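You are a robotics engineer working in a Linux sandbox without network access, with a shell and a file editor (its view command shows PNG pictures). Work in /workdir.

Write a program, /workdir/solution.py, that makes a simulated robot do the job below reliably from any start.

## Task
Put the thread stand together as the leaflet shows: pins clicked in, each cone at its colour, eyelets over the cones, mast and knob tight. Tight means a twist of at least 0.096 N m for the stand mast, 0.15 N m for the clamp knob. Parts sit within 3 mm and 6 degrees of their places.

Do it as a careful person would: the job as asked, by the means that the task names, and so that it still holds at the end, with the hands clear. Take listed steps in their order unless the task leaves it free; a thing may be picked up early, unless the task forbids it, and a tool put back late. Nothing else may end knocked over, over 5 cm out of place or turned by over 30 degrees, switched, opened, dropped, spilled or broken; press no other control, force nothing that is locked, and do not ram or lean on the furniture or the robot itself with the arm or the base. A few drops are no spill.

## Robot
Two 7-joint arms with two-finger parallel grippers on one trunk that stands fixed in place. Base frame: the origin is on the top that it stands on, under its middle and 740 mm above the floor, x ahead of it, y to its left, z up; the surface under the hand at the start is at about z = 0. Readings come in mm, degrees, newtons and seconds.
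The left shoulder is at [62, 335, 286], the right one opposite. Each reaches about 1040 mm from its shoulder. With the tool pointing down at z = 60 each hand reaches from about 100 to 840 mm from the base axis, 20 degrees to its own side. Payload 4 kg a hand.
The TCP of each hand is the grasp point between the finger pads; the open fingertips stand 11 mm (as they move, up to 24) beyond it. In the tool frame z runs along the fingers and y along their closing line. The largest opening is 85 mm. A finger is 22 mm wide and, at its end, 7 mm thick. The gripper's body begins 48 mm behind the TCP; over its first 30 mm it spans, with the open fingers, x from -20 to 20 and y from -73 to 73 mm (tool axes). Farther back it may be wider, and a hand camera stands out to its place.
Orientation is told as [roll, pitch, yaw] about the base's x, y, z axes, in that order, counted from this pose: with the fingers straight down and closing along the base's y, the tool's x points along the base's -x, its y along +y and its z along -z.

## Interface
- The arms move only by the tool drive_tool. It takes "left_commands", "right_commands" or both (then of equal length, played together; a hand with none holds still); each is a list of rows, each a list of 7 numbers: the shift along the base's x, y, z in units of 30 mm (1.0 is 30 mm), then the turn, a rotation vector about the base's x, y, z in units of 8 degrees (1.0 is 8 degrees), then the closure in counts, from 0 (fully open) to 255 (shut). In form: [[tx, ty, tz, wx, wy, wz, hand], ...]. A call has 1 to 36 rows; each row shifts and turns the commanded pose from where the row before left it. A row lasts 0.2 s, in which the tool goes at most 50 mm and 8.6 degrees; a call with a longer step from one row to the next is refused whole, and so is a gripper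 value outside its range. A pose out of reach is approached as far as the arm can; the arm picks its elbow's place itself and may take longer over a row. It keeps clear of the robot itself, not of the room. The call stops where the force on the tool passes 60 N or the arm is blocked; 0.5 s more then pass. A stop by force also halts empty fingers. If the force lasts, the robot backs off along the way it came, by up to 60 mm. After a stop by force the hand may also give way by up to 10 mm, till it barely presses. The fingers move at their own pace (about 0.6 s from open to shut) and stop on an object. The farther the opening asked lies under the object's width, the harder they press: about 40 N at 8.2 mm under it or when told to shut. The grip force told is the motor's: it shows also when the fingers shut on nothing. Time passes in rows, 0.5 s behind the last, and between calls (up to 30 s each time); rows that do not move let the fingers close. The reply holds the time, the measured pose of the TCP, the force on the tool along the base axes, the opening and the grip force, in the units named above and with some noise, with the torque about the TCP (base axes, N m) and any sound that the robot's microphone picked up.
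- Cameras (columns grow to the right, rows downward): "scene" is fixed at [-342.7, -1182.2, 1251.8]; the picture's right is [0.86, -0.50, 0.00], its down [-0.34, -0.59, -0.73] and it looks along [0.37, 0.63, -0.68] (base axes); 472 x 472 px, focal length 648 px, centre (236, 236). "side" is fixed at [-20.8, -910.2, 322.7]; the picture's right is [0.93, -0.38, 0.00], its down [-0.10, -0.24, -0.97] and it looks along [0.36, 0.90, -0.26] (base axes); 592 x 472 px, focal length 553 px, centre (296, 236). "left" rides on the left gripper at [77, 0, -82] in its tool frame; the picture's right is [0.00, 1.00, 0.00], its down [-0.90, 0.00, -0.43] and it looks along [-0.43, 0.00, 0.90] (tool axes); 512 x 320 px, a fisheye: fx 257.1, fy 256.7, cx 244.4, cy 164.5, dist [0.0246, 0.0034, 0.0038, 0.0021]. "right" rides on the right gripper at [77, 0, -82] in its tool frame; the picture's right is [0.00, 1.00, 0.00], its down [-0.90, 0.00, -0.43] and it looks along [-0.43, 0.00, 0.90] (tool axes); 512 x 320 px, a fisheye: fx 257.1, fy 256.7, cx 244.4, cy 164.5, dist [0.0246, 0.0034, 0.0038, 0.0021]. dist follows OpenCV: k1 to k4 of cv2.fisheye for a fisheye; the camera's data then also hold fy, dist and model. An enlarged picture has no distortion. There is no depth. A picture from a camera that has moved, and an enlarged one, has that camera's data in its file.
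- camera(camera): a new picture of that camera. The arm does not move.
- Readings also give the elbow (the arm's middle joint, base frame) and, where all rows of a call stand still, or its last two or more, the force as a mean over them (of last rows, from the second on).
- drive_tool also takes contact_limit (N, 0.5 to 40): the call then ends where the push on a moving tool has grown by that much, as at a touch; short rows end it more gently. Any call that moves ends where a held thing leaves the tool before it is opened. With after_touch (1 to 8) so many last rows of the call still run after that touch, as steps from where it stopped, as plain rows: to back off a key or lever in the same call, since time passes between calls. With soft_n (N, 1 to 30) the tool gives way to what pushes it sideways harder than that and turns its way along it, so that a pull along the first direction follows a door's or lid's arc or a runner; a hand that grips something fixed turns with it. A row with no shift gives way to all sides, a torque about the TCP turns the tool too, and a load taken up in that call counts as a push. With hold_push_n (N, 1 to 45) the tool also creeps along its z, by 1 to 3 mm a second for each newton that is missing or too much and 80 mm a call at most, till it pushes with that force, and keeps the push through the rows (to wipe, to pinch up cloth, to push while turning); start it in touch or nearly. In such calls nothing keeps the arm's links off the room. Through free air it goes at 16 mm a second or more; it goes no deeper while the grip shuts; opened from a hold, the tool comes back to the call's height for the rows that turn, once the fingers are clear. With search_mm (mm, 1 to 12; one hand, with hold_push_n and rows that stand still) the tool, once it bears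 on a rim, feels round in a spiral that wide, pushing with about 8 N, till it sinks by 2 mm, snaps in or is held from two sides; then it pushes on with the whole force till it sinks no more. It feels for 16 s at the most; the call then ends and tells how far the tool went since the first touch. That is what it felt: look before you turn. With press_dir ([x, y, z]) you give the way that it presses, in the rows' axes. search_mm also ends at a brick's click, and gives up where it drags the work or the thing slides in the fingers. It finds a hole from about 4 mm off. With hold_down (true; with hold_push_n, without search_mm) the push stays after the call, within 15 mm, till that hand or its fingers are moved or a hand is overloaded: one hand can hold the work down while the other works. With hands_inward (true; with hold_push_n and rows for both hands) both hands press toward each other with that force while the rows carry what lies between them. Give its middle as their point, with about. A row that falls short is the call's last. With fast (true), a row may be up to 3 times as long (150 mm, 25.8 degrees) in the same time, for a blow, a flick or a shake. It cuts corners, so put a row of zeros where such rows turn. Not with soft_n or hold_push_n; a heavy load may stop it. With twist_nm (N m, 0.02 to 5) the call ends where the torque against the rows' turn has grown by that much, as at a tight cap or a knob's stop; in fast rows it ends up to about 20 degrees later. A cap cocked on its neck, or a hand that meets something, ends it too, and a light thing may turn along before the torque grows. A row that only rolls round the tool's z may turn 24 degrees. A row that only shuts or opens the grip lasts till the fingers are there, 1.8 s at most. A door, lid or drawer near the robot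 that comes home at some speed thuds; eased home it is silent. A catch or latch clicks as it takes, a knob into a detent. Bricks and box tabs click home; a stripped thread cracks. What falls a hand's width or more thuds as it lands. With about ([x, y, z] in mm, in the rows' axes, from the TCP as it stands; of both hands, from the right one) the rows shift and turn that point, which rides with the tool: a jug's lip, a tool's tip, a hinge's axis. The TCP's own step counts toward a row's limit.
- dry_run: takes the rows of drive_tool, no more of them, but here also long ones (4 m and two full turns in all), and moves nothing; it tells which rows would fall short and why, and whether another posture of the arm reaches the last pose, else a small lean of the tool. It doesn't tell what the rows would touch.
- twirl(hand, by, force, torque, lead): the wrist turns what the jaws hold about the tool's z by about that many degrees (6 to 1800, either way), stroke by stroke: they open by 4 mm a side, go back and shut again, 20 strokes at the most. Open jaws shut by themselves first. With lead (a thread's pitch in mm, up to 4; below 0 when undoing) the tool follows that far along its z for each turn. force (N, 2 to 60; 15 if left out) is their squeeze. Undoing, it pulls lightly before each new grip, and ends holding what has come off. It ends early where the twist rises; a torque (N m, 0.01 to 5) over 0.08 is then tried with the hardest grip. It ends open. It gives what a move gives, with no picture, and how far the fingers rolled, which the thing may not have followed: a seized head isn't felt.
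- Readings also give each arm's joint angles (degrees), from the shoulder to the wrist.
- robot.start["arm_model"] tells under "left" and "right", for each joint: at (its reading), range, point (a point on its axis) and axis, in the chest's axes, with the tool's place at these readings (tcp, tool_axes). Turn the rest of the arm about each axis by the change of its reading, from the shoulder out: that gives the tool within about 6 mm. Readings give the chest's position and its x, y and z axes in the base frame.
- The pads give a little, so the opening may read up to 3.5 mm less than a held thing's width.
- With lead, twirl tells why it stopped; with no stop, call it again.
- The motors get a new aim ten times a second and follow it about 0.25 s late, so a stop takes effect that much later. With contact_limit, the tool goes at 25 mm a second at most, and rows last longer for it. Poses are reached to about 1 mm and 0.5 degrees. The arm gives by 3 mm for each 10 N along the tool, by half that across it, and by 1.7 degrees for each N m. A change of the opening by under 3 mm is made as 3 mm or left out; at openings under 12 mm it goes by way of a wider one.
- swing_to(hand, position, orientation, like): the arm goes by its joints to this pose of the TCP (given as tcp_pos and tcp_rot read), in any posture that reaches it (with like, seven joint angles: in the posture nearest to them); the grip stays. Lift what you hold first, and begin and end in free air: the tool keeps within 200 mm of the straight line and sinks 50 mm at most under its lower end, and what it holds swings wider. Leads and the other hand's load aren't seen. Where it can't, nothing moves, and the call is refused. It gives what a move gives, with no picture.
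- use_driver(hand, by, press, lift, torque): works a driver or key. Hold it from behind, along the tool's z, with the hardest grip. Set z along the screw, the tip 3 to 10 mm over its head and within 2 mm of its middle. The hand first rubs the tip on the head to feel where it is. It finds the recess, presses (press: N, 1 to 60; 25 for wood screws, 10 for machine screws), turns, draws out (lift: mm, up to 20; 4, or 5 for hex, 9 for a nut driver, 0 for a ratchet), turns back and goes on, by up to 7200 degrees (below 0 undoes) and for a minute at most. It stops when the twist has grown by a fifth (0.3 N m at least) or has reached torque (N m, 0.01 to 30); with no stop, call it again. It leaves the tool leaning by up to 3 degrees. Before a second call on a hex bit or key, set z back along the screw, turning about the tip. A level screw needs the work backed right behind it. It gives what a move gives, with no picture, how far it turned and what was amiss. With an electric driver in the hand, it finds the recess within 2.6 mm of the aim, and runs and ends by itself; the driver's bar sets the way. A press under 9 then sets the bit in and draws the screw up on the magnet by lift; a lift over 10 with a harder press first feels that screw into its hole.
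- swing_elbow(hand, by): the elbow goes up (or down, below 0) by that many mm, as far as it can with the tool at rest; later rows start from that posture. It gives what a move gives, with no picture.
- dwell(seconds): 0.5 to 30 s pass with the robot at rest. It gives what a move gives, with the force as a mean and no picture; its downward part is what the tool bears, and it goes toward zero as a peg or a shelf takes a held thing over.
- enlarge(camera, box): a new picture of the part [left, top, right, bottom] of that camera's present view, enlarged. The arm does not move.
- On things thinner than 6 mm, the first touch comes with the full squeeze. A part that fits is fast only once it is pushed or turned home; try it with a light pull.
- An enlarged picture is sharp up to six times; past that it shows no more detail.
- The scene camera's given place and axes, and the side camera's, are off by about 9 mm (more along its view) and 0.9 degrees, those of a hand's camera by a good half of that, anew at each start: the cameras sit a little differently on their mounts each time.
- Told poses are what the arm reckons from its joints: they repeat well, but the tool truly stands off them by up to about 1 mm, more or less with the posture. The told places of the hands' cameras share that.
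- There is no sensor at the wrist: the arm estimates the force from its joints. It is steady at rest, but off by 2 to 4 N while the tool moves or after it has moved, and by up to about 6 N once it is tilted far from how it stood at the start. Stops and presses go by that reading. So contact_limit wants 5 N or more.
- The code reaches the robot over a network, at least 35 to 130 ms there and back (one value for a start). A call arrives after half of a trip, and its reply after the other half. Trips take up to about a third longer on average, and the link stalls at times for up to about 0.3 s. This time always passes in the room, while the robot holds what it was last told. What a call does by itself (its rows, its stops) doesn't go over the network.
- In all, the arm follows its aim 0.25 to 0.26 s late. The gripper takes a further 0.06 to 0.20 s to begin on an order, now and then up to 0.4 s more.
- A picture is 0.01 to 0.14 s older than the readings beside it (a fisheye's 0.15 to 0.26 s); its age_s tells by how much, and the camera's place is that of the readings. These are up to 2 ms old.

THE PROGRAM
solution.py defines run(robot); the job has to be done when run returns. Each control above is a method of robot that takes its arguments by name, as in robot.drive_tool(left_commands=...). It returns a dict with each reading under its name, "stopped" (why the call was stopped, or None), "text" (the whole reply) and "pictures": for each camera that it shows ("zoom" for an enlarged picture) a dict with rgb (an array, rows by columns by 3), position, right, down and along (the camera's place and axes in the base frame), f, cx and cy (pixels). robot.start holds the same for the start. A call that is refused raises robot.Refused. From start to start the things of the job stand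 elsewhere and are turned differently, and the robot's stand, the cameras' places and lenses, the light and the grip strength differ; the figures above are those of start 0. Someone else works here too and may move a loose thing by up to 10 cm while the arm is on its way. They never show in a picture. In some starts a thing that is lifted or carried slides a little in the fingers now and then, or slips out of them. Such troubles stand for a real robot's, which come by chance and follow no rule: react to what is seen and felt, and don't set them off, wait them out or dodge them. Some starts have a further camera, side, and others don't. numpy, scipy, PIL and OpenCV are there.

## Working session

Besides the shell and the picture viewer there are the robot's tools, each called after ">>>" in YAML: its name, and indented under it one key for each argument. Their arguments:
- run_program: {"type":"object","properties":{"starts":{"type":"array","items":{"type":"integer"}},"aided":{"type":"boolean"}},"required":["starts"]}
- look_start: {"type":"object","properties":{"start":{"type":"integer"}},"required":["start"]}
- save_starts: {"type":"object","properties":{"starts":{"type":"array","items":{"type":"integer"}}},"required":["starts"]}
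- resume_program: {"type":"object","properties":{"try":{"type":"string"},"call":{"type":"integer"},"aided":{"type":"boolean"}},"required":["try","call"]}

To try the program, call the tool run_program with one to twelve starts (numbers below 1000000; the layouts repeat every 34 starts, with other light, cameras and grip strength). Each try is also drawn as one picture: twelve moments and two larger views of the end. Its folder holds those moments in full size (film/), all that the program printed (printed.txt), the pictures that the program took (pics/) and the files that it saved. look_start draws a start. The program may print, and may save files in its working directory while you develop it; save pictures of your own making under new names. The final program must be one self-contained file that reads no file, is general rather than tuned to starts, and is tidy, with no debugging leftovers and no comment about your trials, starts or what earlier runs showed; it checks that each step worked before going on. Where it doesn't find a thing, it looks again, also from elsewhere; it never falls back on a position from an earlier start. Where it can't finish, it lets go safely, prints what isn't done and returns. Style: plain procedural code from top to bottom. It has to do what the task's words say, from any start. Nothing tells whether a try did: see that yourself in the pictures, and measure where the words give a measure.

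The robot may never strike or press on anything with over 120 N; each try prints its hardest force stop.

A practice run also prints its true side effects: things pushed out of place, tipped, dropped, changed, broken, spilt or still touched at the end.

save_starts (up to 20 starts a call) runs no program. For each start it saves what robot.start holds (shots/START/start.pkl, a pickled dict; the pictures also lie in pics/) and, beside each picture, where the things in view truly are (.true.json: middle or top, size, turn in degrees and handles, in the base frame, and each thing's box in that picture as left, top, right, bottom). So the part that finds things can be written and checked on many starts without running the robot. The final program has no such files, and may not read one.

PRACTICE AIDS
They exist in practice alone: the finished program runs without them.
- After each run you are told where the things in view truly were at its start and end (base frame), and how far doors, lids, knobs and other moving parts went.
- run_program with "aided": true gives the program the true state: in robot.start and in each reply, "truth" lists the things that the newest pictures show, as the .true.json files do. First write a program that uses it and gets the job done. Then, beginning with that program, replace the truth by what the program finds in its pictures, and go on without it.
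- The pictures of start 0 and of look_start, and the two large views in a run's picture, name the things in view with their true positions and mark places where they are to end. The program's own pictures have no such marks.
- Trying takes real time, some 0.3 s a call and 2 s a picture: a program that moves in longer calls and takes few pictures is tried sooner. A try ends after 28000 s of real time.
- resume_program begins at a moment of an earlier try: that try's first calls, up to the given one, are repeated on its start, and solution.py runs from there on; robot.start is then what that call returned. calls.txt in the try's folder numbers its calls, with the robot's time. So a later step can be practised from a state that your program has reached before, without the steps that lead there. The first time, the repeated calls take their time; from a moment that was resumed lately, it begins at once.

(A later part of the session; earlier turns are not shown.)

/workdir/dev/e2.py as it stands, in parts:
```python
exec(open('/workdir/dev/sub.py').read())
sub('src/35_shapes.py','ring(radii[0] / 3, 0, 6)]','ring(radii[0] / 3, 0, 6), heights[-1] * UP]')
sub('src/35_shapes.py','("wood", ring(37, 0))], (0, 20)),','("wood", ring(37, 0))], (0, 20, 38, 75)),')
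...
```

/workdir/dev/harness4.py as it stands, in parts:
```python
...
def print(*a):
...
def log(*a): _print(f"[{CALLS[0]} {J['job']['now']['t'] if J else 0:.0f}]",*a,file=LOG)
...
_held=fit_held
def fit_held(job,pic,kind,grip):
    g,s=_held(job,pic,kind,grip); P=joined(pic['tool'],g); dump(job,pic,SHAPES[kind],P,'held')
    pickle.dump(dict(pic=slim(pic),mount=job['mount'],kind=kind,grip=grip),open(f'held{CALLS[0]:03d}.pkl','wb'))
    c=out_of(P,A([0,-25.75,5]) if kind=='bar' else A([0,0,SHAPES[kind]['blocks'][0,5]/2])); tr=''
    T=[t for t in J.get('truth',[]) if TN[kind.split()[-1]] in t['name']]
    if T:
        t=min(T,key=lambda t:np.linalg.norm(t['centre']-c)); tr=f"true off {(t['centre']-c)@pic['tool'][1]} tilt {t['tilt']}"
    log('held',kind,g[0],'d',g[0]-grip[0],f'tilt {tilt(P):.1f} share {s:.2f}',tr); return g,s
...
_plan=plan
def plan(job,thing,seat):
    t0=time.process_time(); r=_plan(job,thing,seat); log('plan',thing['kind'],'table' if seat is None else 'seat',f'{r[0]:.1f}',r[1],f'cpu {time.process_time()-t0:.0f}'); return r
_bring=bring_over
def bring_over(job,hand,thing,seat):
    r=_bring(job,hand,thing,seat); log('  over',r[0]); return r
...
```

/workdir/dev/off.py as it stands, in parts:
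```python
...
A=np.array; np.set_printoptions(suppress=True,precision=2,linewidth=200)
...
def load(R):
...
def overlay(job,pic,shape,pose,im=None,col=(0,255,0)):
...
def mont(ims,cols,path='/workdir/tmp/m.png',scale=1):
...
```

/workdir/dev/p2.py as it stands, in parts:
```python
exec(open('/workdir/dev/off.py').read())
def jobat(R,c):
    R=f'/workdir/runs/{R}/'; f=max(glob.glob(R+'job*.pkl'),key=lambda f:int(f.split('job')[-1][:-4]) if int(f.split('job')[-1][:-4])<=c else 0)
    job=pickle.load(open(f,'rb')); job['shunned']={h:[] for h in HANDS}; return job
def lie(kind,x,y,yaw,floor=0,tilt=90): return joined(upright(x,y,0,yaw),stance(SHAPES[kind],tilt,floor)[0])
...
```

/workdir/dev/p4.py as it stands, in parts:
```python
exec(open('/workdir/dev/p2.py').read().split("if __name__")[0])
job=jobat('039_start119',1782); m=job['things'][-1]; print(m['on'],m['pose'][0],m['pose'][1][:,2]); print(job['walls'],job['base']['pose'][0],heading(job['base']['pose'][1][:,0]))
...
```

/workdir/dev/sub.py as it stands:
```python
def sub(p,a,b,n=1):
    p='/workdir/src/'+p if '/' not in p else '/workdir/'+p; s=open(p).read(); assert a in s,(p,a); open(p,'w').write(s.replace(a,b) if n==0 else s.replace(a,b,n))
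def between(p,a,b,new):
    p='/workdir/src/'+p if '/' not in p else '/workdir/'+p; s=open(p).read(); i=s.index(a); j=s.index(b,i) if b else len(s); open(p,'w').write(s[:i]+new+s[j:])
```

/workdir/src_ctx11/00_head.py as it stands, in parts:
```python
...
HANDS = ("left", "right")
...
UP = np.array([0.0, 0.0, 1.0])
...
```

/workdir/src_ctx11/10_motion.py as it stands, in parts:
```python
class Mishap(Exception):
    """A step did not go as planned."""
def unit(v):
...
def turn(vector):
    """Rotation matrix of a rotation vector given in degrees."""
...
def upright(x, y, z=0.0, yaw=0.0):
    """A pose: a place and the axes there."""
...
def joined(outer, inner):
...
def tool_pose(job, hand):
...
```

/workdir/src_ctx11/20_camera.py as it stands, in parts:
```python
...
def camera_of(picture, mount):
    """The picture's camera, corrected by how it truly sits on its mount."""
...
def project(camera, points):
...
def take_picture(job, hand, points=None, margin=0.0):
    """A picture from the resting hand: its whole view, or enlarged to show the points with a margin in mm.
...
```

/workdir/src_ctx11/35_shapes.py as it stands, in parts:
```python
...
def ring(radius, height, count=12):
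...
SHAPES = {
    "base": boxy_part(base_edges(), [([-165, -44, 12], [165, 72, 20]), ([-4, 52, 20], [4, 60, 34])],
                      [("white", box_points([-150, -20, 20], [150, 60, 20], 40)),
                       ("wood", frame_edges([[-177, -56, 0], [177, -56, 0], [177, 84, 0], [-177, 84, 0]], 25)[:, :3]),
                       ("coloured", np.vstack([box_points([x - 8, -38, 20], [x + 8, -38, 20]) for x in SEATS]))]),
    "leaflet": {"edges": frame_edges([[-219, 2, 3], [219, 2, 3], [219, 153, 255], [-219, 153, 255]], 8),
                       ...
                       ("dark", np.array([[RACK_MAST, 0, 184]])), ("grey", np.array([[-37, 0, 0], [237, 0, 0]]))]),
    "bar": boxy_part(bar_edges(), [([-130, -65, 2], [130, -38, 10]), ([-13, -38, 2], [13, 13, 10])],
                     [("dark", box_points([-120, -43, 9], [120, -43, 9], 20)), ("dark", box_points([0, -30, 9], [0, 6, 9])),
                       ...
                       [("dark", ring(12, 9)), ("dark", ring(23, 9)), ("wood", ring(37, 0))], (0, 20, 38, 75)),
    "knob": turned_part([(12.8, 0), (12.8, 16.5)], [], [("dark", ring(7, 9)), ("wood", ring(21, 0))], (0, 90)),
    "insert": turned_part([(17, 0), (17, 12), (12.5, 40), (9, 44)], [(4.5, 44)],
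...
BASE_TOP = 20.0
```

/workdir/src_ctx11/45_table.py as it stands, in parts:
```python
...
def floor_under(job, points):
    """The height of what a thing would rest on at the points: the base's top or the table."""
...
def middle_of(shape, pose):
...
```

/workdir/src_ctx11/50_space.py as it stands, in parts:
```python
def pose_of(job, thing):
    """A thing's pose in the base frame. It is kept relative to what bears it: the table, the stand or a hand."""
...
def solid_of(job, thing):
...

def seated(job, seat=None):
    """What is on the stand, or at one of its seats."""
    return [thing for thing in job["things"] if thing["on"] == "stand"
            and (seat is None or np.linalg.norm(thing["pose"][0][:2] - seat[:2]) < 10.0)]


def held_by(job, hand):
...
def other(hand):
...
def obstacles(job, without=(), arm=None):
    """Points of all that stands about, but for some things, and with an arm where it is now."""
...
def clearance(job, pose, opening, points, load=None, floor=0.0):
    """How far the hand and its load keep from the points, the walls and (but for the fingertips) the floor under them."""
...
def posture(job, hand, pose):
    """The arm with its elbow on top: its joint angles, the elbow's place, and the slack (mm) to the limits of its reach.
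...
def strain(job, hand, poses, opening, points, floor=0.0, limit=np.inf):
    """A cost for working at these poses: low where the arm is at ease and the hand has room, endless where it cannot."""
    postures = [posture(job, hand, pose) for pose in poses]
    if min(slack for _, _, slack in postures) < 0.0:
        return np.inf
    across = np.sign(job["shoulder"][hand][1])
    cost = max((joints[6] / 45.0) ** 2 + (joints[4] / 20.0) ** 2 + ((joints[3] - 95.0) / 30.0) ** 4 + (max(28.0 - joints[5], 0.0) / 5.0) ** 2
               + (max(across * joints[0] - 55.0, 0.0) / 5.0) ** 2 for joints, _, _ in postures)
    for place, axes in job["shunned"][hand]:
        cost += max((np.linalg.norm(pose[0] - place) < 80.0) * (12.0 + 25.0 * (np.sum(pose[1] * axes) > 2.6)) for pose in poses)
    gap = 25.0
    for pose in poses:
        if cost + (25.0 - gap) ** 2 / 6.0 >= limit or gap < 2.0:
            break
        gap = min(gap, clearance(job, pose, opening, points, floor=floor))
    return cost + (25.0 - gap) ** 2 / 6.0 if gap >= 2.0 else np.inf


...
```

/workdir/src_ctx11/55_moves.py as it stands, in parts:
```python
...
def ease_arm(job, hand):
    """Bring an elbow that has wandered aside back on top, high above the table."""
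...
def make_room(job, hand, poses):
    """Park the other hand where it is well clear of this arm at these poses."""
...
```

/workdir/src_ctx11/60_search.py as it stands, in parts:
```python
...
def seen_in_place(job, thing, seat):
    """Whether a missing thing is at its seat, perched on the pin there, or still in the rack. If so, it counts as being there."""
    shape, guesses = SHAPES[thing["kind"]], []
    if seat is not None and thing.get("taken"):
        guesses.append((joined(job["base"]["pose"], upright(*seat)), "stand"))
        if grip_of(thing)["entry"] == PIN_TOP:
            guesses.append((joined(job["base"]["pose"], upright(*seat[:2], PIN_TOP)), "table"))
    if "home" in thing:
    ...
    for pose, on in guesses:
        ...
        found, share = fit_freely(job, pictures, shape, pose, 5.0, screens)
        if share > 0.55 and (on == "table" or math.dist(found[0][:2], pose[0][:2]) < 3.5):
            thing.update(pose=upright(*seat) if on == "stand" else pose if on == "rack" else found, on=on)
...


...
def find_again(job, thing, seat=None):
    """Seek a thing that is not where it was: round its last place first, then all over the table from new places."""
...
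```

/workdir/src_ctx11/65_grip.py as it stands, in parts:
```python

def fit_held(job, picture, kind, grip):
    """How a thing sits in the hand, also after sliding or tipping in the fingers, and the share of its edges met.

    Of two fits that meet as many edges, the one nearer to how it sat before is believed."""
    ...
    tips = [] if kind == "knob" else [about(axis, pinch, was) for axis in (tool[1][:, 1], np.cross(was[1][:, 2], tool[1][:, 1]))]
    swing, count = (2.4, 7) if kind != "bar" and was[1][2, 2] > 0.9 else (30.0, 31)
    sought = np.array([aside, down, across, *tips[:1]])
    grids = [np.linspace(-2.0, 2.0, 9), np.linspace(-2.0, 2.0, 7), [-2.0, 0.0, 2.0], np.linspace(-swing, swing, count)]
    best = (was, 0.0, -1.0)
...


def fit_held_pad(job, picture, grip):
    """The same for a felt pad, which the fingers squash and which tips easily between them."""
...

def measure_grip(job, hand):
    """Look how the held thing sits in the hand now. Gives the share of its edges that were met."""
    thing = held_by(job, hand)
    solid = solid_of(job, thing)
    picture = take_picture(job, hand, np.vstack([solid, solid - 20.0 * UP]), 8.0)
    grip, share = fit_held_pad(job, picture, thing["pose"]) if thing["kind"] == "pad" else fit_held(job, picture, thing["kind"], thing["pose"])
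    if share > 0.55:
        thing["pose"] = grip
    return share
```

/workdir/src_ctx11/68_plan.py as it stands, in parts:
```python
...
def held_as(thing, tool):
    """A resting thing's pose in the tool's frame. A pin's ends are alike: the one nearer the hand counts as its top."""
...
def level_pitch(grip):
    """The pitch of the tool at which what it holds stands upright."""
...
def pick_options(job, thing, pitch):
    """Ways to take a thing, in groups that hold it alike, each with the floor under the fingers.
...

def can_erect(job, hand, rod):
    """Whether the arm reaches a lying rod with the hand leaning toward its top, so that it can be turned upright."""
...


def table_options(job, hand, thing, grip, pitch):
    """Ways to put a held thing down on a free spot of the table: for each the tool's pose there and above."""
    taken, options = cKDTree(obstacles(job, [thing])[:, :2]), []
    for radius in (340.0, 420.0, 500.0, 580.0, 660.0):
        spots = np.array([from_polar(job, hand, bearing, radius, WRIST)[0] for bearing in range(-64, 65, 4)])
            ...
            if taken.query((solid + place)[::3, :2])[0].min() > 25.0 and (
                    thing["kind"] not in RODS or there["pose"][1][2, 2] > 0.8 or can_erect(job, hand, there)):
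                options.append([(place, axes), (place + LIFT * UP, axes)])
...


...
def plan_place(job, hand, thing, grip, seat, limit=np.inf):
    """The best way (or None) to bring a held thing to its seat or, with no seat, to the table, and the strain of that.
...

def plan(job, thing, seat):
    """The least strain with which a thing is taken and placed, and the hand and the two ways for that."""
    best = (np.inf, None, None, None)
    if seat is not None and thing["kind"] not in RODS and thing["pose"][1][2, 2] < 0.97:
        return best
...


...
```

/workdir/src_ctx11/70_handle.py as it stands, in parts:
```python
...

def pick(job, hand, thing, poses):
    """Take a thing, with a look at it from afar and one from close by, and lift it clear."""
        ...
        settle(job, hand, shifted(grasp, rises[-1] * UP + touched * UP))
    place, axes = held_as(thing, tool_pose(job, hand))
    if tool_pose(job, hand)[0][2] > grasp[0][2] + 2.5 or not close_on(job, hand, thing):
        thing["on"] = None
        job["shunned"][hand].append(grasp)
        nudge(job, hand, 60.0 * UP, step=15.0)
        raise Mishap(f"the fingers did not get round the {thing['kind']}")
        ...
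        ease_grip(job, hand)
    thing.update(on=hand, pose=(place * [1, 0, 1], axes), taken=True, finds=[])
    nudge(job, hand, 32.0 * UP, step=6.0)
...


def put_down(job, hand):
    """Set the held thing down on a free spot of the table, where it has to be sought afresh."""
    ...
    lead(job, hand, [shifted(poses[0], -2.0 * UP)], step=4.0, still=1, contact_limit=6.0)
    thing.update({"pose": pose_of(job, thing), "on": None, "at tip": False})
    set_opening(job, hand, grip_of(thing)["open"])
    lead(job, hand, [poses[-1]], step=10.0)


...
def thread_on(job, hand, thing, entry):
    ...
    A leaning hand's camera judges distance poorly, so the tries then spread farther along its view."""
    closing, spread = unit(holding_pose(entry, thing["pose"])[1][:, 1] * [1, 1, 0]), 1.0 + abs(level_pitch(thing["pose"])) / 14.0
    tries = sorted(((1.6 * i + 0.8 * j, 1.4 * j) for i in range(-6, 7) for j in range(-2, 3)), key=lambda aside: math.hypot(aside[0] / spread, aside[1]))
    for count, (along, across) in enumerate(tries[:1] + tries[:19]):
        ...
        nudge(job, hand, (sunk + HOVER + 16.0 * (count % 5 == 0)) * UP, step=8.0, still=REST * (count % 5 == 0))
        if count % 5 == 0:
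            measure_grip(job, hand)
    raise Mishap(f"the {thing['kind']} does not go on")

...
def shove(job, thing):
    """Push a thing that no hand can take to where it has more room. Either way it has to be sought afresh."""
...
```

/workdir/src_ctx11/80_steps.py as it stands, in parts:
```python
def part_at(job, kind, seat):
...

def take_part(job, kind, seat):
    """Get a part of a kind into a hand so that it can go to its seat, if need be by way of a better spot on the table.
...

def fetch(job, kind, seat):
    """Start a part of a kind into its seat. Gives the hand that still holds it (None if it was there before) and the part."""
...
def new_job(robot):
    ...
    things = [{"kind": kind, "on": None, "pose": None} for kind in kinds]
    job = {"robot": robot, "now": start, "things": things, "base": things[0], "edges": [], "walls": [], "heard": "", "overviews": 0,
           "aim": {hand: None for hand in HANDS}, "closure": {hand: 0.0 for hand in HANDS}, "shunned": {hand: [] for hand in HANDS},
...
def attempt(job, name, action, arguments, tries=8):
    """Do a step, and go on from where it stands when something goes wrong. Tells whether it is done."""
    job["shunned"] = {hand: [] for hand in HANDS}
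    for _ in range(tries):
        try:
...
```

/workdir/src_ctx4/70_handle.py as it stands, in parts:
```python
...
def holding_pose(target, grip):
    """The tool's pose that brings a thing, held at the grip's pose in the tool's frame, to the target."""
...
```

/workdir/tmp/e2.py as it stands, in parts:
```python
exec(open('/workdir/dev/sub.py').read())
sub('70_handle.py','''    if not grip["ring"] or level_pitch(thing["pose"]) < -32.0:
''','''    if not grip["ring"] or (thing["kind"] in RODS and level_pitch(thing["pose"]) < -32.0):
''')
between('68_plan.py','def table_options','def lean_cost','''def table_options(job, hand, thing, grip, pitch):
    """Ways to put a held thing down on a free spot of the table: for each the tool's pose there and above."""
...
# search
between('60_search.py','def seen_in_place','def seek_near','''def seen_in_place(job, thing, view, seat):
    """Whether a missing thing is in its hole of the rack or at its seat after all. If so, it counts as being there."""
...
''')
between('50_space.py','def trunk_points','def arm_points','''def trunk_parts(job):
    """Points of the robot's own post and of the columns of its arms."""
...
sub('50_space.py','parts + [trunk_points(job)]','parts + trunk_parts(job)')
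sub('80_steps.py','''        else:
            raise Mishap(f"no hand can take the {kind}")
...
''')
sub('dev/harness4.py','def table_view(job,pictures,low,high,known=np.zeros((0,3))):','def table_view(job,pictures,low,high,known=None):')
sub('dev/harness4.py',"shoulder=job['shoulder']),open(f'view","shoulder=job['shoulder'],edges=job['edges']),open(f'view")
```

```bash
cd /workdir; cat > tmp/e1.py <<'EOF'
import sys; sys.path.insert(0,'/workdir/dev')
from sub import *
# 6: can_erect with room, earlier spots
between('68_plan.py','def can_erect','def table_options','''def can_erect(job, hand, rod, points):
    """Whether the hand gets to a lying rod while it leans toward the rod's top, so that it can turn it upright."""
    ways = [way for pitch in (-40.0, 40.0) for _, group in pick_options(job, rod, pitch) for way in group]
    return any(abs(level_pitch(held_as(rod, way[0]))) < 60.0 and min(posture(job, hand, pose)[2] for pose in way) > 25.0
               and clearance(job, way[-1], 36.0, points) > 20.0 and clearance(job, way[0], 36.0, points) > 8.0 for way in ways)


''')
sub('68_plan.py','''    """Ways to put a held thing down on a free spot of the table: for each the tool's pose there and above."""
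    taken, options = cKDTree(obstacles(job, [thing])[:, :2]), []
''','''    """Ways to put a held thing down on a free spot of the table, where it has not been put before: for each the tool's pose there and above."""
    points, options = obstacles(job, [thing]), []
    taken = cKDTree(np.vstack([points, *thing.get("spots", [])[-3:]])[:, :2])
''')
sub('68_plan.py','can_erect(job, hand, there))','can_erect(job, hand, there, points))')
sub('70_handle.py','''    thing.update({"pose": pose_of(job, thing), "on": None, "at tip": False})
''','''    thing.update({"pose": pose_of(job, thing), "on": None, "at tip": False})
    thing.setdefault("spots", []).append(middle_of(SHAPES[thing["kind"]], thing["pose"]))
''')
# 1: choice
sub('68_plan.py','''def plan(job, thing, seat):
    """The least strain with which a thing is taken and placed, and the hand and the two ways for that."""
    best = (np.inf, None, None, None)
''','''def plan(job, thing, seat, limit=np.inf):
    """The least strain under the limit with which a thing is taken and placed, and the hand and the two ways for that."""
    best = (limit, None, None, None)
''')
between('80_steps.py','def take_part','def fetch','''def choose(job, parts, seat):
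    """Which part to take next, with which hand and in which ways, and whether it goes to the seat or to a better spot first.

    A part that was dropped may be in the way, so it has the first turn; on the base it has to go before any other."""
    parts = [thing for thing in parts if thing["on"] in ("table", "rack")]
    parts = [thing for thing in parts if thing["on"] == "table" and on_base(job, thing)] or parts
    choices = [(400.0 * (not thing.get("taken")) + 250.0 * (goal is None), thing, goal) for thing in parts for goal in (seat, None)]
    least, best = np.inf, (next((thing for thing in parts if thing["on"] == "table"), None), None, None, None, None)
    for extra, thing, goal in sorted(choices, key=lambda choice: choice[0]):
        cost, hand, picking, placing = plan(job, thing, goal, least - extra)
        if hand:
            least, best = cost + extra, (thing, hand, picking, placing, goal)
    return best


def take_part(job, kind, seat):
    """Get a part of a kind into a hand so that it can go to its seat, if need be by way of a better spot on the table.

    Gives that part, or the one that turns out to be at the seat already."""
    for _ in range(5):
        if job["base"]["on"] is None:
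            find_again(job, job["base"])
        parts = [thing for thing in job["things"] if thing["kind"] == kind and thing["on"] != "stand"]
        for thing in parts:
            if thing["on"] in HANDS and plan_place(job, thing["on"], thing, thing["pose"], seat)[0]:
                return thing
            if thing["on"] in HANDS:
                put_down(job, thing["on"])
            if thing["on"] is None and (thing["pose"] is not None or all(part["on"] is None for part in parts)):
                find_again(job, thing, seat)
        if part_at(job, kind, seat):
            return part_at(job, kind, seat)
        thing, hand, picking, placing, goal = choose(job, parts, seat)
        if thing is None:
            raise Mishap(f"no hand can take the {kind}")
        if hand is None:
            shove(job, thing)
            continue
        ease_arm(job, hand)
        make_room(job, hand, picking + placing)
        pick(job, hand, thing, picking)
        if goal is None:
            put_down(job, hand)
    raise Mishap(f"the {kind} cannot be brought to its seat")


''')
sub('50_space.py','def seated(job','''def on_base(job, thing):
    """Whether a loose thing rests on the base, wholly or in part."""
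    solid = solid_of(job, thing)
    return bool(floor_under(job, solid[solid[:, 2] < BASE_TOP + 12.0]).any())


def seated(job''')
# 2: squared grip
sub('70_handle.py','def pick(job','''def squared(grip):
    """How closing fingers leave a thing: its axis across their closing line, and midway between them."""
    axis, pinch = grip[1][:, 2], np.array([0.0, 0.0, 12.0])
    turning = turn(np.degrees(np.cross(axis, unit(axis * [1, 0, 1]))))
    return (pinch + turning @ (grip[0] - pinch)) * [1, 0, 1], turning @ grip[1]


def pick(job''')
sub('70_handle.py','''    place, axes = held_as(thing, tool_pose(job, hand))
''','''    grip = squared(held_as(thing, tool_pose(job, hand)))
''')
sub('70_handle.py','pose=(place * [1, 0, 1], axes), taken','pose=grip, taken')
sub('70_handle.py','''        job["shunned"][hand].append(grasp)
        nudge''','''        job["blocked"].append(grasp)
        nudge''')
# 4: shunning
sub('50_space.py','''    gap = 25.0
    for pose in poses:''','''    for place, axes in job["blocked"]:
        cost += 150.0 * math.exp(-(math.dist(poses[0][0], place) / 20.0) ** 2) * (poses[0][1][:, 1] @ axes[:, 1]) ** 2
    gap = 25.0
    for pose in poses:''')
sub('80_steps.py','''    job["shunned"] = {hand: [] for hand in HANDS}
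    for _ in range(tries)''','''    job.update(shunned={hand: [] for hand in HANDS}, blocked=[])
    for _ in range(tries)''')
sub('80_steps.py','"overviews": 0,','"overviews": 0, "blocked": [],')
# 7 bar boxes
sub('35_shapes.py','[([-130, -65, 2], [130, -38, 10]), ([-13, -38, 2], [13, 13, 10])]','[([-130, -65, 0], [130, -38, 10]), ([-13, -38, 0], [13, 13, 10])]')
# 8, 5b
sub('60_search.py','''        if share > 0.55 and (on == "table" or math.dist(found[0][:2], pose[0][:2]) < 3.5):''','''        if share > (0.4 if on == "rack" else 0.55) and (on == "table" or math.dist(found[0] * [1, 1, 0.5], pose[0] * [1, 1, 0.5]) < 3.5):''')
sub('dev/harness4.py','''def plan(job,thing,seat):
    t0=time.process_time(); r=_plan(job,thing,seat); log(''','''def plan(job,thing,seat,limit=np.inf):
    t0=time.process_time(); r=_plan(job,thing,seat,limit)
    if limit>0: log(''')
sub('dev/harness4.py',"f'cpu {time.process_time()-t0:.0f}'); return r\n_bring","f'cpu {time.process_time()-t0:.0f}')\n    return r\n_bring")
sub('dev/p2.py',"job['shunned']={h:[] for h in HANDS}; return job","job['shunned']={h:[] for h in HANDS}; job['blocked']=[]; return job")
EOF
python3 tmp/e1.py; cat dev/off.py | head -20; grep -n "free mast\|free knob" runs/039_start11[4-9]/log.txt | grep -v "share 0.[0-3]" | cut -c1-160 | head -20
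```

```text
import glob,pickle,time,sys,os
for f in sorted(glob.glob('/workdir/src/*.py')): exec(compile(open(f).read(),f,'exec'))
A=np.array; np.set_printoptions(suppress=True,precision=2,linewidth=200)
def up(x,y,z=0,yaw=0): return (A([x,y,z],float),turn([0,0,yaw]))
RUNS=sorted(glob.glob('/workdir/runs/019_*'))
def load(R):
    G=pickle.load(open(R+'/geo.pkl','rb')); job=dict(mount={h:np.zeros(6) for h in HANDS},shoulder=G['shoulder'],lens=G['lens'],things=[])
    if os.path.exists(R+'/mount.pkl'): job['mount']=pickle.load(open(R+'/mount.pkl','rb'))
    return G,job
def tbase(G):
    t=[t for t in G['truth'] if t['name']=='stand base'][0]; R=turn([0,0,t['yaw']]); return (A([*t['centre'][:2],0])-14*R[:,1],R)
def overlay(job,pic,shape,pose,im=None,col=(0,255,0)):
    cam=camera_of(pic,job['mount'][pic['hand']]); e=visible_edges(pic,cam,shape,pose,()); im=pic['rgb'].copy() if im is None else im
    for u,v in project(cam,out_of(pose,e[:,:3])): cv2.circle(im,(int(round(u*8)),int(round(v*8))),5,col,-1,cv2.LINE_AA,3)
    return im
def mont(ims,cols,path='/workdir/tmp/m.png',scale=1):
    ims=[np.dstack([i]*3) if i.ndim==2 else i for i in ims]; ims=[np.clip(i*255,0,255).astype(np.uint8) if i.dtype!=np.uint8 else i for i in ims]
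    ims+=[ims[0]*0]*(-len(ims)%cols); M=np.vstack([np.hstack(ims[k:k+cols]) for k in range(0,len(ims),cols)])
    cv2.imwrite(path,cv2.resize(M,None,fx=scale,fy=scale,interpolation=cv2.INTER_AREA)[...,::-1])
runs/039_start114/log.txt:317:[665 1029] free mast [ 436.9 -137.    27.7] 172.6 tilt 90.0 d [-0.3  0.2  0. ] share 0.82
runs/039_start116/log.txt:410:[603 1047] free mast [ 394.7 -103.2    0. ] 0.2 tilt 0.2 d [-0.3 -0.1  0. ] share 0.85
runs/039_start117/log.txt:732:[1243 2633] free knob [333.5 131.5 215.4] -88.4 tilt 7.4 d [  2.3   0.4 -14.4] share 0.56
runs/039_start117/log.txt:751:[1276 2698] free knob [333.2 131.9 216. ] -88.2 tilt 7.8 d [  1.6   0.1 -14.3] share 0.57
runs/039_start117/log.txt:772:[1313 2769] free knob [333.1 131.4 216.5] -88.3 tilt 7.2 d [  1.4  -0.5 -13.7] share 0.51
runs/039_start118/log.txt:235:[336 614] free mast [ 605.  -214.7   31.5] -76.1 tilt 97.0 d [4.1 1.7 0. ] share 0.61
runs/039_start118/log.txt:264:[386 746] free mast [ 648.3 -331.1    7.7] 108.3 tilt 90.0 d [-1.  1.  0.] share 0.66
runs/039_start118/log.txt:299:[467 921] free mast [ 648.  -331.     7.7] 108.3 tilt 90.0 d [-1.5  0.6  0. ] share 0.63
runs/039_start118/log.txt:398:[657 1382] free mast [ 647.9 -331.1    7.7] 108.3 tilt 90.0 d [-1.4  1.6  0. ] share 0.69
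runs/039_start118/log.txt:420:[688 1489] free mast [ 648.5 -331.1    7.7] 108.4 tilt 90.0 d [-1.1  0.7  0. ] share 0.65
runs/039_start118/log.txt:473:[795 1779] free mast [ 648.  -331.3    7.7] 108.3 tilt 90.0 d [-1.7  1.   0. ] share 0.67
runs/039_start118/log.txt:501:[856 1932] free mast [ 647.9 -331.2    7.7] 108.3 tilt 90.0 d [-1.9  0.9  0. ] share 0.68
runs/039_start119/log.txt:594:[1005 2215] free mast [ 310.5 -129.1   31.5] 86.6 tilt 97.0 d [-3.   0.6  0. ] share 0.61
runs/039_start119/log.txt:636:[1075 2389] free mast [289.2 544.8   7.7] 30.1 tilt 90.0 d [-3.3  5.6  0. ] share 0.73
runs/039_start119/log.txt:675:[1140 2534] free mast [293.7 540.7   7.7] 30.1 tilt 90.0 d [ 2.7 -4.3  0. ] share 0.72
runs/039_start119/log.txt:714:[1205 2681] free mast [289.8 545.9   7.7] 30.2 tilt 90.0 d [ 2.4 -4.3  0. ] share 0.70
runs/039_start119/log.txt:754:[1270 2828] free mast [288.3 546.2   7.7] 30.1 tilt 90.0 d [ 2.9 -4.4  0. ] share 0.71
runs/039_start119/log.txt:795:[1338 2978] free mast [289.5 546.5   7.7] 30.1 tilt 90.0 d [ 2.3 -4.1  0. ] share 0.71
runs/039_start119/log.txt:834:[1404 3124] free mast [289.6 545.8   7.7] 30.1 tilt 90.0 d [ 2.4 -4.   0. ] share 0.69
runs/039_start119/log.txt:873:[1468 3266] free mast [288.5 546.9   7.7] 29.8 tilt 90.0 d [ 2.7 -4.2  0. ] share 0.70
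```

```bash
cd /workdir; python3 - <<'EOF'
import sys; sys.path.insert(0,'/workdir/dev')
from sub import *
sub('60_search.py','''        if share > (0.4 if on == "rack" else 0.55) and (on == "table" or math.dist(found[0] * [1, 1, 0.5], pose[0] * [1, 1, 0.5]) < 3.5):''','''        near = math.dist(found[0][:2], pose[0][:2]) < 3.5 and -6.0 < found[0][2] - pose[0][2] < 10.0
        if share > (0.4 if on == "rack" else 0.55) and (near or on == "table"):''')
EOF
cat dev/v1.py dev/v2.py; W=150 dev/E 039_start115 | tail -14; grep -n "knob" runs/039_start115/log.txt | grep -E "SPOTF|free|fit " | cut -c1-150 | head -14
```

```text
exec(open('/workdir/dev/off.py').read())
ims=[]
for a in sys.argv[1:]:
    a,*k=a.split(':'); D=pickle.load(open(f'/workdir/runs/{a}.pkl','rb'))
    for i in (k[0] if k else '0'):
        p=D['P'][int(i)]; im=cv2.resize(p['rgb'],(390,390),interpolation=cv2.INTER_AREA); cv2.putText(im,a[4:],(3,14),0,.5,(255,255,0)); ims.append(im)
mont(ims,4)
exec(open('/workdir/dev/off.py').read())
ims=[]
for a in sys.argv[1:]:
    f,kind=a.split(':'); D=pickle.load(open(f'/workdir/runs/{f}.pkl','rb')); JJ=pickle.load(open(sorted(glob.glob('/workdir/runs/'+f.split('/')[0]+'/job*.pkl'),key=os.path.getmtime)[-1],'rb'))
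    job=dict(mount=D['mount'],things=D['things'],shoulder=D['shoulder'],base=D['things'][0],edges=JJ.get('edges',[])); t0=time.time()
    v=table_view(job,D['P'],D['low'],D['high'],D['known']); pose,sure=spot(job,v,kind,obstacles(job),True)
    if pose is None: print(a,None); continue
    print(a,len(D['P']),middle_of(SHAPES[kind],pose).round(),'tilt %.0f sure %.2f %.0fs'%(np.degrees(np.arccos(np.clip(pose[1][2,2],-1,1))),sure,time.time()-t0))
    m=middle_of(SHAPES[kind],pose); p=min(D['P'],key=lambda p:np.linalg.norm(unit(m-p['position'])-p['along'])); c=project(camera_of(p,job['mount'][p['hand']]),m); k=int(p['f']*.6)
    ims.append(cv2.resize(cv2.getRectSubPix(overlay(job,p,SHAPES[kind],pose),(k,k),tuple(map(float,c))),(260,260),interpolation=cv2.INTER_AREA))
mont(ims,5)
[455 849] found green cone table [320.1 70. 29.5] 6
   +1
[576 1090] found green cone table [320.3 70.8 29.1] 9
   +1
[602 1165] FAILED green cone
[645 1356] guide bar: bar is not where it was
[657 1377] found bar table [514.1 59.6 0. ] 0
[707 1454] DROP knob [ 409.1 -335.7 304.9]
[709 1457] knob: knob slipped out of right hand
[718 1471] found knob table [ 451.4 -379.2 0. ] 0
[808 1595] knob: knob does not go on
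   +2
[989 1822] FAILED knob
[994 1830] PUT DOWN right
461:[693 1431] fit knob [ 409.6 -335.8    0. ] 0.0 d [-1.5 -0.1  0. ] share 0.69
463:[698 1440] fit knob [ 409.4 -335.5    0. ] 0.0 d [-0.2  0.3  0. ] share 0.78
475:[718 1471] SPOTF knob (array([ 451.4, -379.2,    0. ]), 0, 0) 0.85 cpu 0
480:[721 1476] fit knob [ 450.7 -379.7    0. ] 0.0 d [-0.7 -0.5  0. ] share 0.71
482:[725 1484] fit knob [ 450.6 -379.8    0. ] 0.0 d [-0.1 -0.   0. ] share 0.55
```

```bash
cd /workdir; cat > dev/k1.py <<'EOF'
exec(open('/workdir/dev/off.py').read())
ims=[]
for f,c in (('039_start115/view718',[451.4,-379.2,8]),):
    D=pickle.load(open(f'/workdir/runs/{f}.pkl','rb'))
    for p in D['P']:
        cam=camera_of(p,D['mount'][p['hand']]); u=project(cam,A(c,float)); k=int(p['f']*60/np.linalg.norm(cam['place']-c))
        ims.append(cv2.resize(cv2.getRectSubPix(p['rgb'],(k,k),tuple(map(float,u))),(260,260),interpolation=cv2.INTER_CUBIC))
for f in ('o693_knob','o698_knob','o721_knob','o725_knob'):
    im=cv2.imread(f'/workdir/runs/039_start115/{f}.jpg')[...,::-1]; ims.append(cv2.resize(im,(260,260),interpolation=cv2.INTER_AREA))
mont(ims,4)
EOF
python3 dev/k1.py; W=150 dev/E 039_start121 | tail -8; ls runs/039_start121/view*.pkl | tr '\n' ' '
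```

```text
[108 172] pin at green mark: pin slipped out of left hand
[149 258] found pin table [306.9 92.2 23.5] 90
[267 445] DROP insert [423.8 326.4 164.6]
[269 448] insert at green mark: insert slipped out of left hand
[290 488] found insert table [413.8 472.5 44. ] 180
[430 833] DROP knob [ 507.2 -183.7 270.2]
[432 836] knob: knob slipped out of right hand
[461 891] found knob table [ 491.8 -179.2 0.9] 1
runs/039_start121/view037.pkl runs/039_start121/view089.pkl runs/039_start121/view117.pkl runs/039_start121/view129.pkl runs/039_start121/view278.pkl runs/039_start121/view290.pkl runs/039_start121/view441.pkl runs/039_start121/view450.pkl 
```

View /workdir/tmp/m.png

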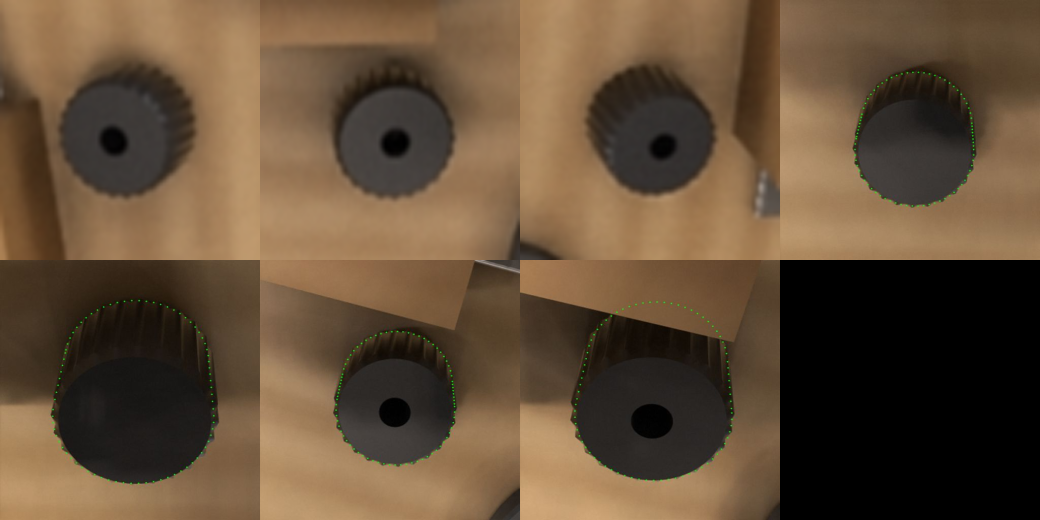

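```bash
cd /workdir; python3 - <<'EOF'
import sys; sys.path.insert(0,'/workdir/dev')
from sub import *
sub('35_shapes.py','''(12.8, 16.5)], [], [("dark", ring(7, 9)), ("wood", ring(21, 0))], (0, 90)),''','''(12.8, 16.5)], [(3.2, 0)], [("dark", ring(7, 9)), ("wood", ring(21, 0))], (0, 90, 180)),''')
EOF
cat dev/f1.py | head -30; grep -l "DROP knob" runs/03[489]*/log.txt | while read f; do echo $f; grep -A14 "DROP knob" $f | grep -E "SPOTF" | cut -c1-100 | head -2; done
```

```text
# detector on saved first views; args: kind filter; montage of the fits
exec(open('/workdir/dev/off.py').read())
from multiprocessing import Pool
cv2.setNumThreads(1)
def one(a):
    f,kind=a.split(':'); D=pickle.load(open(f'/workdir/runs/{f}.pkl','rb'))
    E=D.get('edges') or pickle.load(open(sorted(glob.glob('/workdir/runs/'+f.split('/')[0]+'/job*.pkl'),key=os.path.getmtime)[-1],'rb')).get('edges',[])
    job=dict(mount=D['mount'],things=D['things'],shoulder=D['shoulder'],base=D['things'][0],edges=E); t0=time.time()
    pose,sure=detect(job,D,kind)
    if pose is None: return a+' None',np.zeros((200,200,3),np.uint8)
    m=middle_of(SHAPES[kind],pose); p=min(D['P'],key=lambda p:np.linalg.norm(unit(m-p['position'])-p['along'])); c=project(camera_of(p,job['mount'][p['hand']]),m); k=int(p['f']*(.9 if kind in('mast','bar') else .5))
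    im=cv2.resize(cv2.getRectSubPix(overlay(job,p,SHAPES[kind],pose),(k,k),tuple(map(float,c))),(200,200),interpolation=cv2.INTER_AREA)
    cv2.putText(im,f"{f[1:3]}_{f[9:].replace('view','')} {sure:.2f}",(2,12),0,.45,(255,255,0))
    return f"{f[1:3]}_{f[9:].replace('view','')} {m.round().astype(int).tolist()} t{np.degrees(np.arccos(np.clip(pose[1][2,2],-1,1))):.0f} {sure:.2f} {time.time()-t0:.0f}s",im
def detect(job,D,kind):
    return spot_lost(job,D['P'],D['low'],D['high'],kind)
    return spot(job,table_view(job,D['P'],D['low'],D['high'],obstacles(job,[job['base']])),kind,obstacles(job),True)
L=[l.strip() for l in open('/workdir/dev/falls.txt') if any(k in l for k in sys.argv[1:])]
with Pool(2) as P: R=P.map(one,L,1)
print('; '.join(r[0] for r in R)); mont([r[1] for r in R],7)
runs/039_start115/log.txt
[718 1471] SPOTF knob (array([ 451.4, -379.2,    0. ]), 0, 0) 0.85 cpu 0
runs/039_start117/log.txt
[1217 2579] SPOTF knob (array([298.2,  13.8,  28.4]), -48, 90) 0.19 cpu 2
runs/039_start121/log.txt
[441 850] SPOTF knob (array([ 491.8, -178.6,    0. ]), 0, 0) 0.77 cpu 1
[450 868] SPOTF knob (array([ 491.8, -179.2,    0.9]), 0, 1) 0.54 cpu 1
```

```bash
cd /workdir; printf '039_start115/view718:knob\n039_start121/view441:knob\n039_start121/view450:knob\n039_start117/view1217:knob\n' >> dev/falls.txt; grep knob dev/falls.txt | tr '\n' ' '; python3 dev/f1.py :knob
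```

```text
039_start115/view718:knob 039_start121/view441:knob 039_start121/view450:knob 039_start117/view1217:knob 39_115/718 [451, -379, 8] t180 0.91 1s; 39_121/441 [492, -179, 8] t0 0.77 2s; 39_121/450 [492, -179, 9] t1 0.54 1s; 39_117/1217 [305, 38, 25] t74 0.19 3s
```

View /workdir/tmp/m.png

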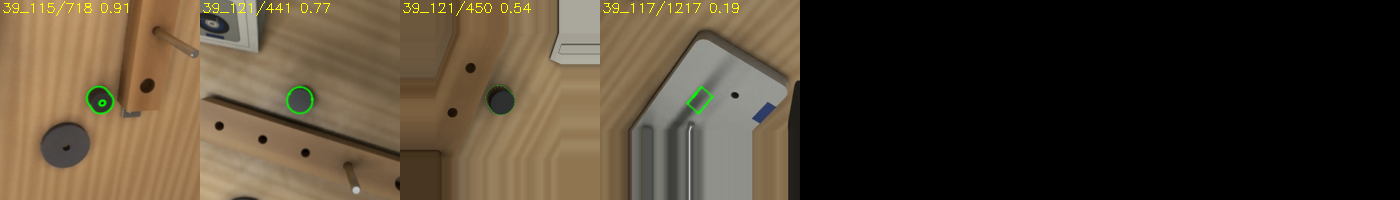

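```bash
cd /workdir; cat dev/h4.py | head -30; grep -h "held pin\|held mast\|held insert\|held knob\|held .* cone" runs/037_start*/log.txt | awk '{for(i=1;i<=NF;i++) if($i=="share") s=$(i+1); k=$4; if($5=="cone") k="cone"; n[k]++; if(s<0.8) a[k]++; if(s<0.7) b[k]++} END{for(k in n) print k,n[k],a[k],b[k]}'; grep -n "held pin" runs/039_start11[46]/log.txt | grep -v "share 0.9" | cut -c1-190 | head -12
```

```text
exec(open('/workdir/dev/off.py').read())
import collections
R=collections.defaultdict(list); last=None
def dif(a,b): return np.r_[b[0]-a[0],np.degrees(np.cross(a[1][:,2],b[1][:,2]))[:2]]
for f in sorted(glob.glob('/workdir/runs/024_start*/held*.pkl')):
    D=pickle.load(open(f,'rb')); pic=D['pic']; job={'mount':D['mount']}; k=D['kind']; n=f.split('_')[1].replace('/held',':')[5:-4]
    L=pickle.load(open(os.path.dirname(f)+'/job008.pkl' if os.path.exists(os.path.dirname(f)+'/job008.pkl') else sorted(glob.glob(os.path.dirname(f)+'/job*.pkl'))[0],'rb'))['lens'][pic['hand']]; pic['tool']=joined(told_place(pic),relative(told_place(L),L['tool']))
    g0=D['grip'] if D['tag']=='lifted' else last
    g,s=fit_held(job,pic,k,g0); last=g; d=dif(g0,g)
    R[k.split()[-1],D['tag']].append(np.r_[d,s])
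    if s<.75 or abs(d[:3]).max()>(2.5 if D['tag']=='lifted' else .8) or abs(d[3:]).max()>2: print(k,D['tag'],n,d,'%.2f'%s)
for k,v in sorted(R.items()):
    a=A(v); print(k,'med',np.median(a,0),'mad',(1.48*np.median(abs(a-np.median(a,0)),0))[:5])
insert 72  
pin 87 3 
knob 21  
mast 18  
cone 76 16 
runs/039_start114/log.txt:97:[139 248] held pin [-4.4  0.  94. ] d [-3.1  0.   6.7] tilt 3.0 share 0.59 true off [ 2.8  2.1 -6.8] tilt 1
runs/039_start114/log.txt:101:[143 251] held pin [-4.2  0.4 93.4] d [ 0.2  0.4 -0.5] tilt 0.6 share 0.55 true off [ 2.1  1.7 -5.6] tilt 2
runs/039_start114/log.txt:179:[264 451] held pin [-4.6 -0.2 80.8] d [-4.2 -0.  -7.2] tilt 2.2 share 0.64 true off [1.4 1.1 7.2] tilt 7
runs/039_start114/log.txt:185:[378 584] held pin [ -2.6  -1.4 109.1] d [ 2.  -1.2 28.3] tilt 0.1 share 0.42 true off [ -3.7   2.4 -23.1] tilt 18
runs/039_start114/log.txt:191:[407 619] held pin [ -6.1  -1.6 109.3] d [-1.5 -1.4 28.5] tilt 1.1 share 0.47 true off [ -1.8   2.7 -23.7] tilt 21
runs/039_start114/log.txt:197:[430 647] held pin [ -4.    0.4 106.5] d [ 0.6  0.6 25.7] tilt 1.3 share 0.47 true off [ -3.2   0.4 -20.8] tilt 23
runs/039_start114/log.txt:205:[447 665] held pin [-4.5 -1.7 71.4] d [ 0.1 -1.5 -9.4] tilt 0.6 share 0.25 true off [-4.1  2.3 13.4] tilt 24
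runs/039_start114/log.txt:209:[454 674] held pin [ -6.6   0.4 105.7] d [-2.   0.6 24.9] tilt 1.4 share 0.44 true off [ -3.    1.3 -21. ] tilt 24
runs/039_start114/log.txt:215:[481 708] held pin [-4.9  1.7 99.8] d [-0.3  1.9 19. ] tilt 0.4 share 0.39 true off [ -3.9  -1.4 -14.4] tilt 25
runs/039_start114/log.txt:221:[505 738] held pin [ -5.1  -0.6 109.1] d [-0.5 -0.4 28.3] tilt 1.0 share 0.46 true off [ -2.9   0.9 -23.9] tilt 26
runs/039_start114/log.txt:227:[523 762] held pin [ -4.2   0.  108.1] d [ 0.4  0.2 27.3] tilt 0.5 share 0.42 true off [ -4.8   0.8 -23.7] tilt 27
runs/039_start114/log.txt:240:[546 795] held pin [ -7.   -0.2 111.8] d [-2.4  0.  31. ] tilt 0.8 share 0.23 true off [ -2.5   1.  -27.1] tilt 28
```

```bash
cd /workdir; python3 - <<'EOF'
import sys; sys.path.insert(0,'/workdir/dev')
from sub import *
sub('65_grip.py','''def fit_held(job, picture, kind, grip):
    """How a thing sits in the hand, also after sliding or tipping in the fingers, and the share of its edges met.
''','''def fit_held(job, picture, kind, grip, swing):
    """How a thing sits in the hand, also after sliding or tipping by up to some degrees, and the share of its edges met.
''')
sub('65_grip.py','''    swing, count = (2.4, 7) if kind != "bar" and was[1][2, 2] > 0.9 else (30.0, 31)
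''','')
sub('65_grip.py','np.linspace(-swing, swing, count)]','np.linspace(-swing, swing, max(7, 1 + int(swing)))]')
between('65_grip.py','def measure_grip',None,'''def measure_grip(job, hand):
    """Look how the held thing sits in the hand now. Gives the share of its edges that were met."""
    thing = held_by(job, hand)
    kind, solid = thing["kind"], solid_of(job, thing)
    picture = take_picture(job, hand, np.vstack([solid, solid - 20.0 * UP]), 8.0)
    if kind == "pad":
        grip, share = fit_held_pad(job, picture, thing["pose"])
    else:
        hanging = kind != "bar" and pose_of(job, thing)[1][2, 2] > 0.9
        grip, share = fit_held(job, picture, kind, thing["pose"], 2.4 if hanging else 30.0)
        if hanging and share < 0.7:
            tipped = fit_held(job, picture, kind, thing["pose"], 30.0)
            grip, share = tipped if tipped[1] > share + 0.15 else (grip, share)
    if share > 0.55:
        thing["pose"] = grip
    return share
''')
sub('70_handle.py','''        if count % 5 == 0:
            measure_grip(job, hand)
''','''        if count % 5 == 0 and (measure_grip(job, hand) < 0.5 or abs(level_pitch(thing["pose"]) - pitch) > 5.0):
            break
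''')
sub('70_handle.py','''    closing, spread = unit(holding_pose(entry, thing["pose"])[1][:, 1] * [1, 1, 0]), 1.0 + abs(level_pitch(thing["pose"])) / 14.0
''','''    closing, pitch = unit(holding_pose(entry, thing["pose"])[1][:, 1] * [1, 1, 0]), level_pitch(thing["pose"])
    spread = 1.0 + abs(pitch) / 14.0
''')
sub('dev/harness4.py','''def fit_held(job,pic,kind,grip):
    g,s=_held(job,pic,kind,grip);''','''def fit_held(job,pic,kind,grip,swing):
    g,s=_held(job,pic,kind,grip,swing);''')
EOF
cat > dev/h9.py <<'EOF'
exec(open('/workdir/dev/off.py').read())
ims=[]
for a in sys.argv[1:]:
    D=pickle.load(open(f'/workdir/runs/{a}.pkl','rb')); pic=D['pic']; job={'mount':D['mount']}; k=D['kind']; g0=D['grip']; o=a+f' lv0 {level_pitch(g0):.0f} ytilt {np.degrees(g0[1][1,2]):.1f}'
    for sw in (2.4,30.):
        g,s=fit_held(job,pic,k,squared(g0),sw); o+=f' | {g[0].round(1)} lv {level_pitch(g):.1f} {s:.2f}'
    print(o); ims.append(cv2.resize(overlay(job,pic,SHAPES[k],joined(pic['tool'],g)),(330,330),interpolation=cv2.INTER_AREA))
mont(ims,4)
EOF
python3 dev/h9.py 039_start114/held139 039_start114/held264 039_start114/held378 039_start114/held430
```

```text
039_start114/held139 lv0 1 ytilt -2.1 | [-1.6 -0.  87.6] lv 1.4 0.90 | [-1.6 -0.  87.6] lv 1.4 0.90
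039_start114/held264 lv0 -0 ytilt -0.0 | [-3.8 -0.2 78.9] lv 2.5 0.65 | [-8.3 -0.1 88.4] lv 6.1 0.91
039_start114/held378 lv0 2 ytilt -0.1 | [ -6.7  -1.2 110. ] lv 2.9 0.38 | [-23.4   0.   86.1] lv 18.4 0.80
039_start114/held430 lv0 2 ytilt -0.1 | [ -3.5   0.4 105.4] lv 0.7 0.49 | [-28.6  -0.1  82. ] lv 24.4 0.90
```

View /workdir/tmp/m.png

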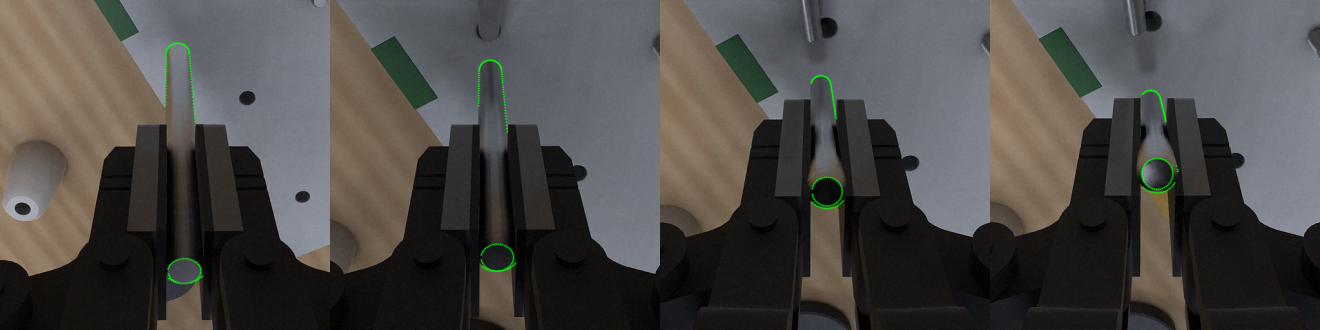

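```bash
cd /workdir; python3 - <<'EOF'
import sys; sys.path.insert(0,'/workdir/dev')
from sub import *
sub('70_handle.py','''        if count % 5 == 0 and (measure_grip(job, hand) < 0.5 or abs(level_pitch(thing["pose"]) - pitch) > 5.0):
''','''        if count % 5 == 0 and measure_grip(job, hand) > 0.55 and abs(level_pitch(thing["pose"]) - pitch) > 5.0:
''')
EOF
python3 -m pyflakes --version; python3 -m black --version; python3 -m pycodestyle --version; for n in 120 130 140; do echo $n $(cat src/*.py | awk -v n=$n 'length>n' | wc -l); done
```

```text
120 109
130 44
140 18
python3.13: No module named pyflakes
python3.13: No module named black
python3.13: No module named pycodestyle
```

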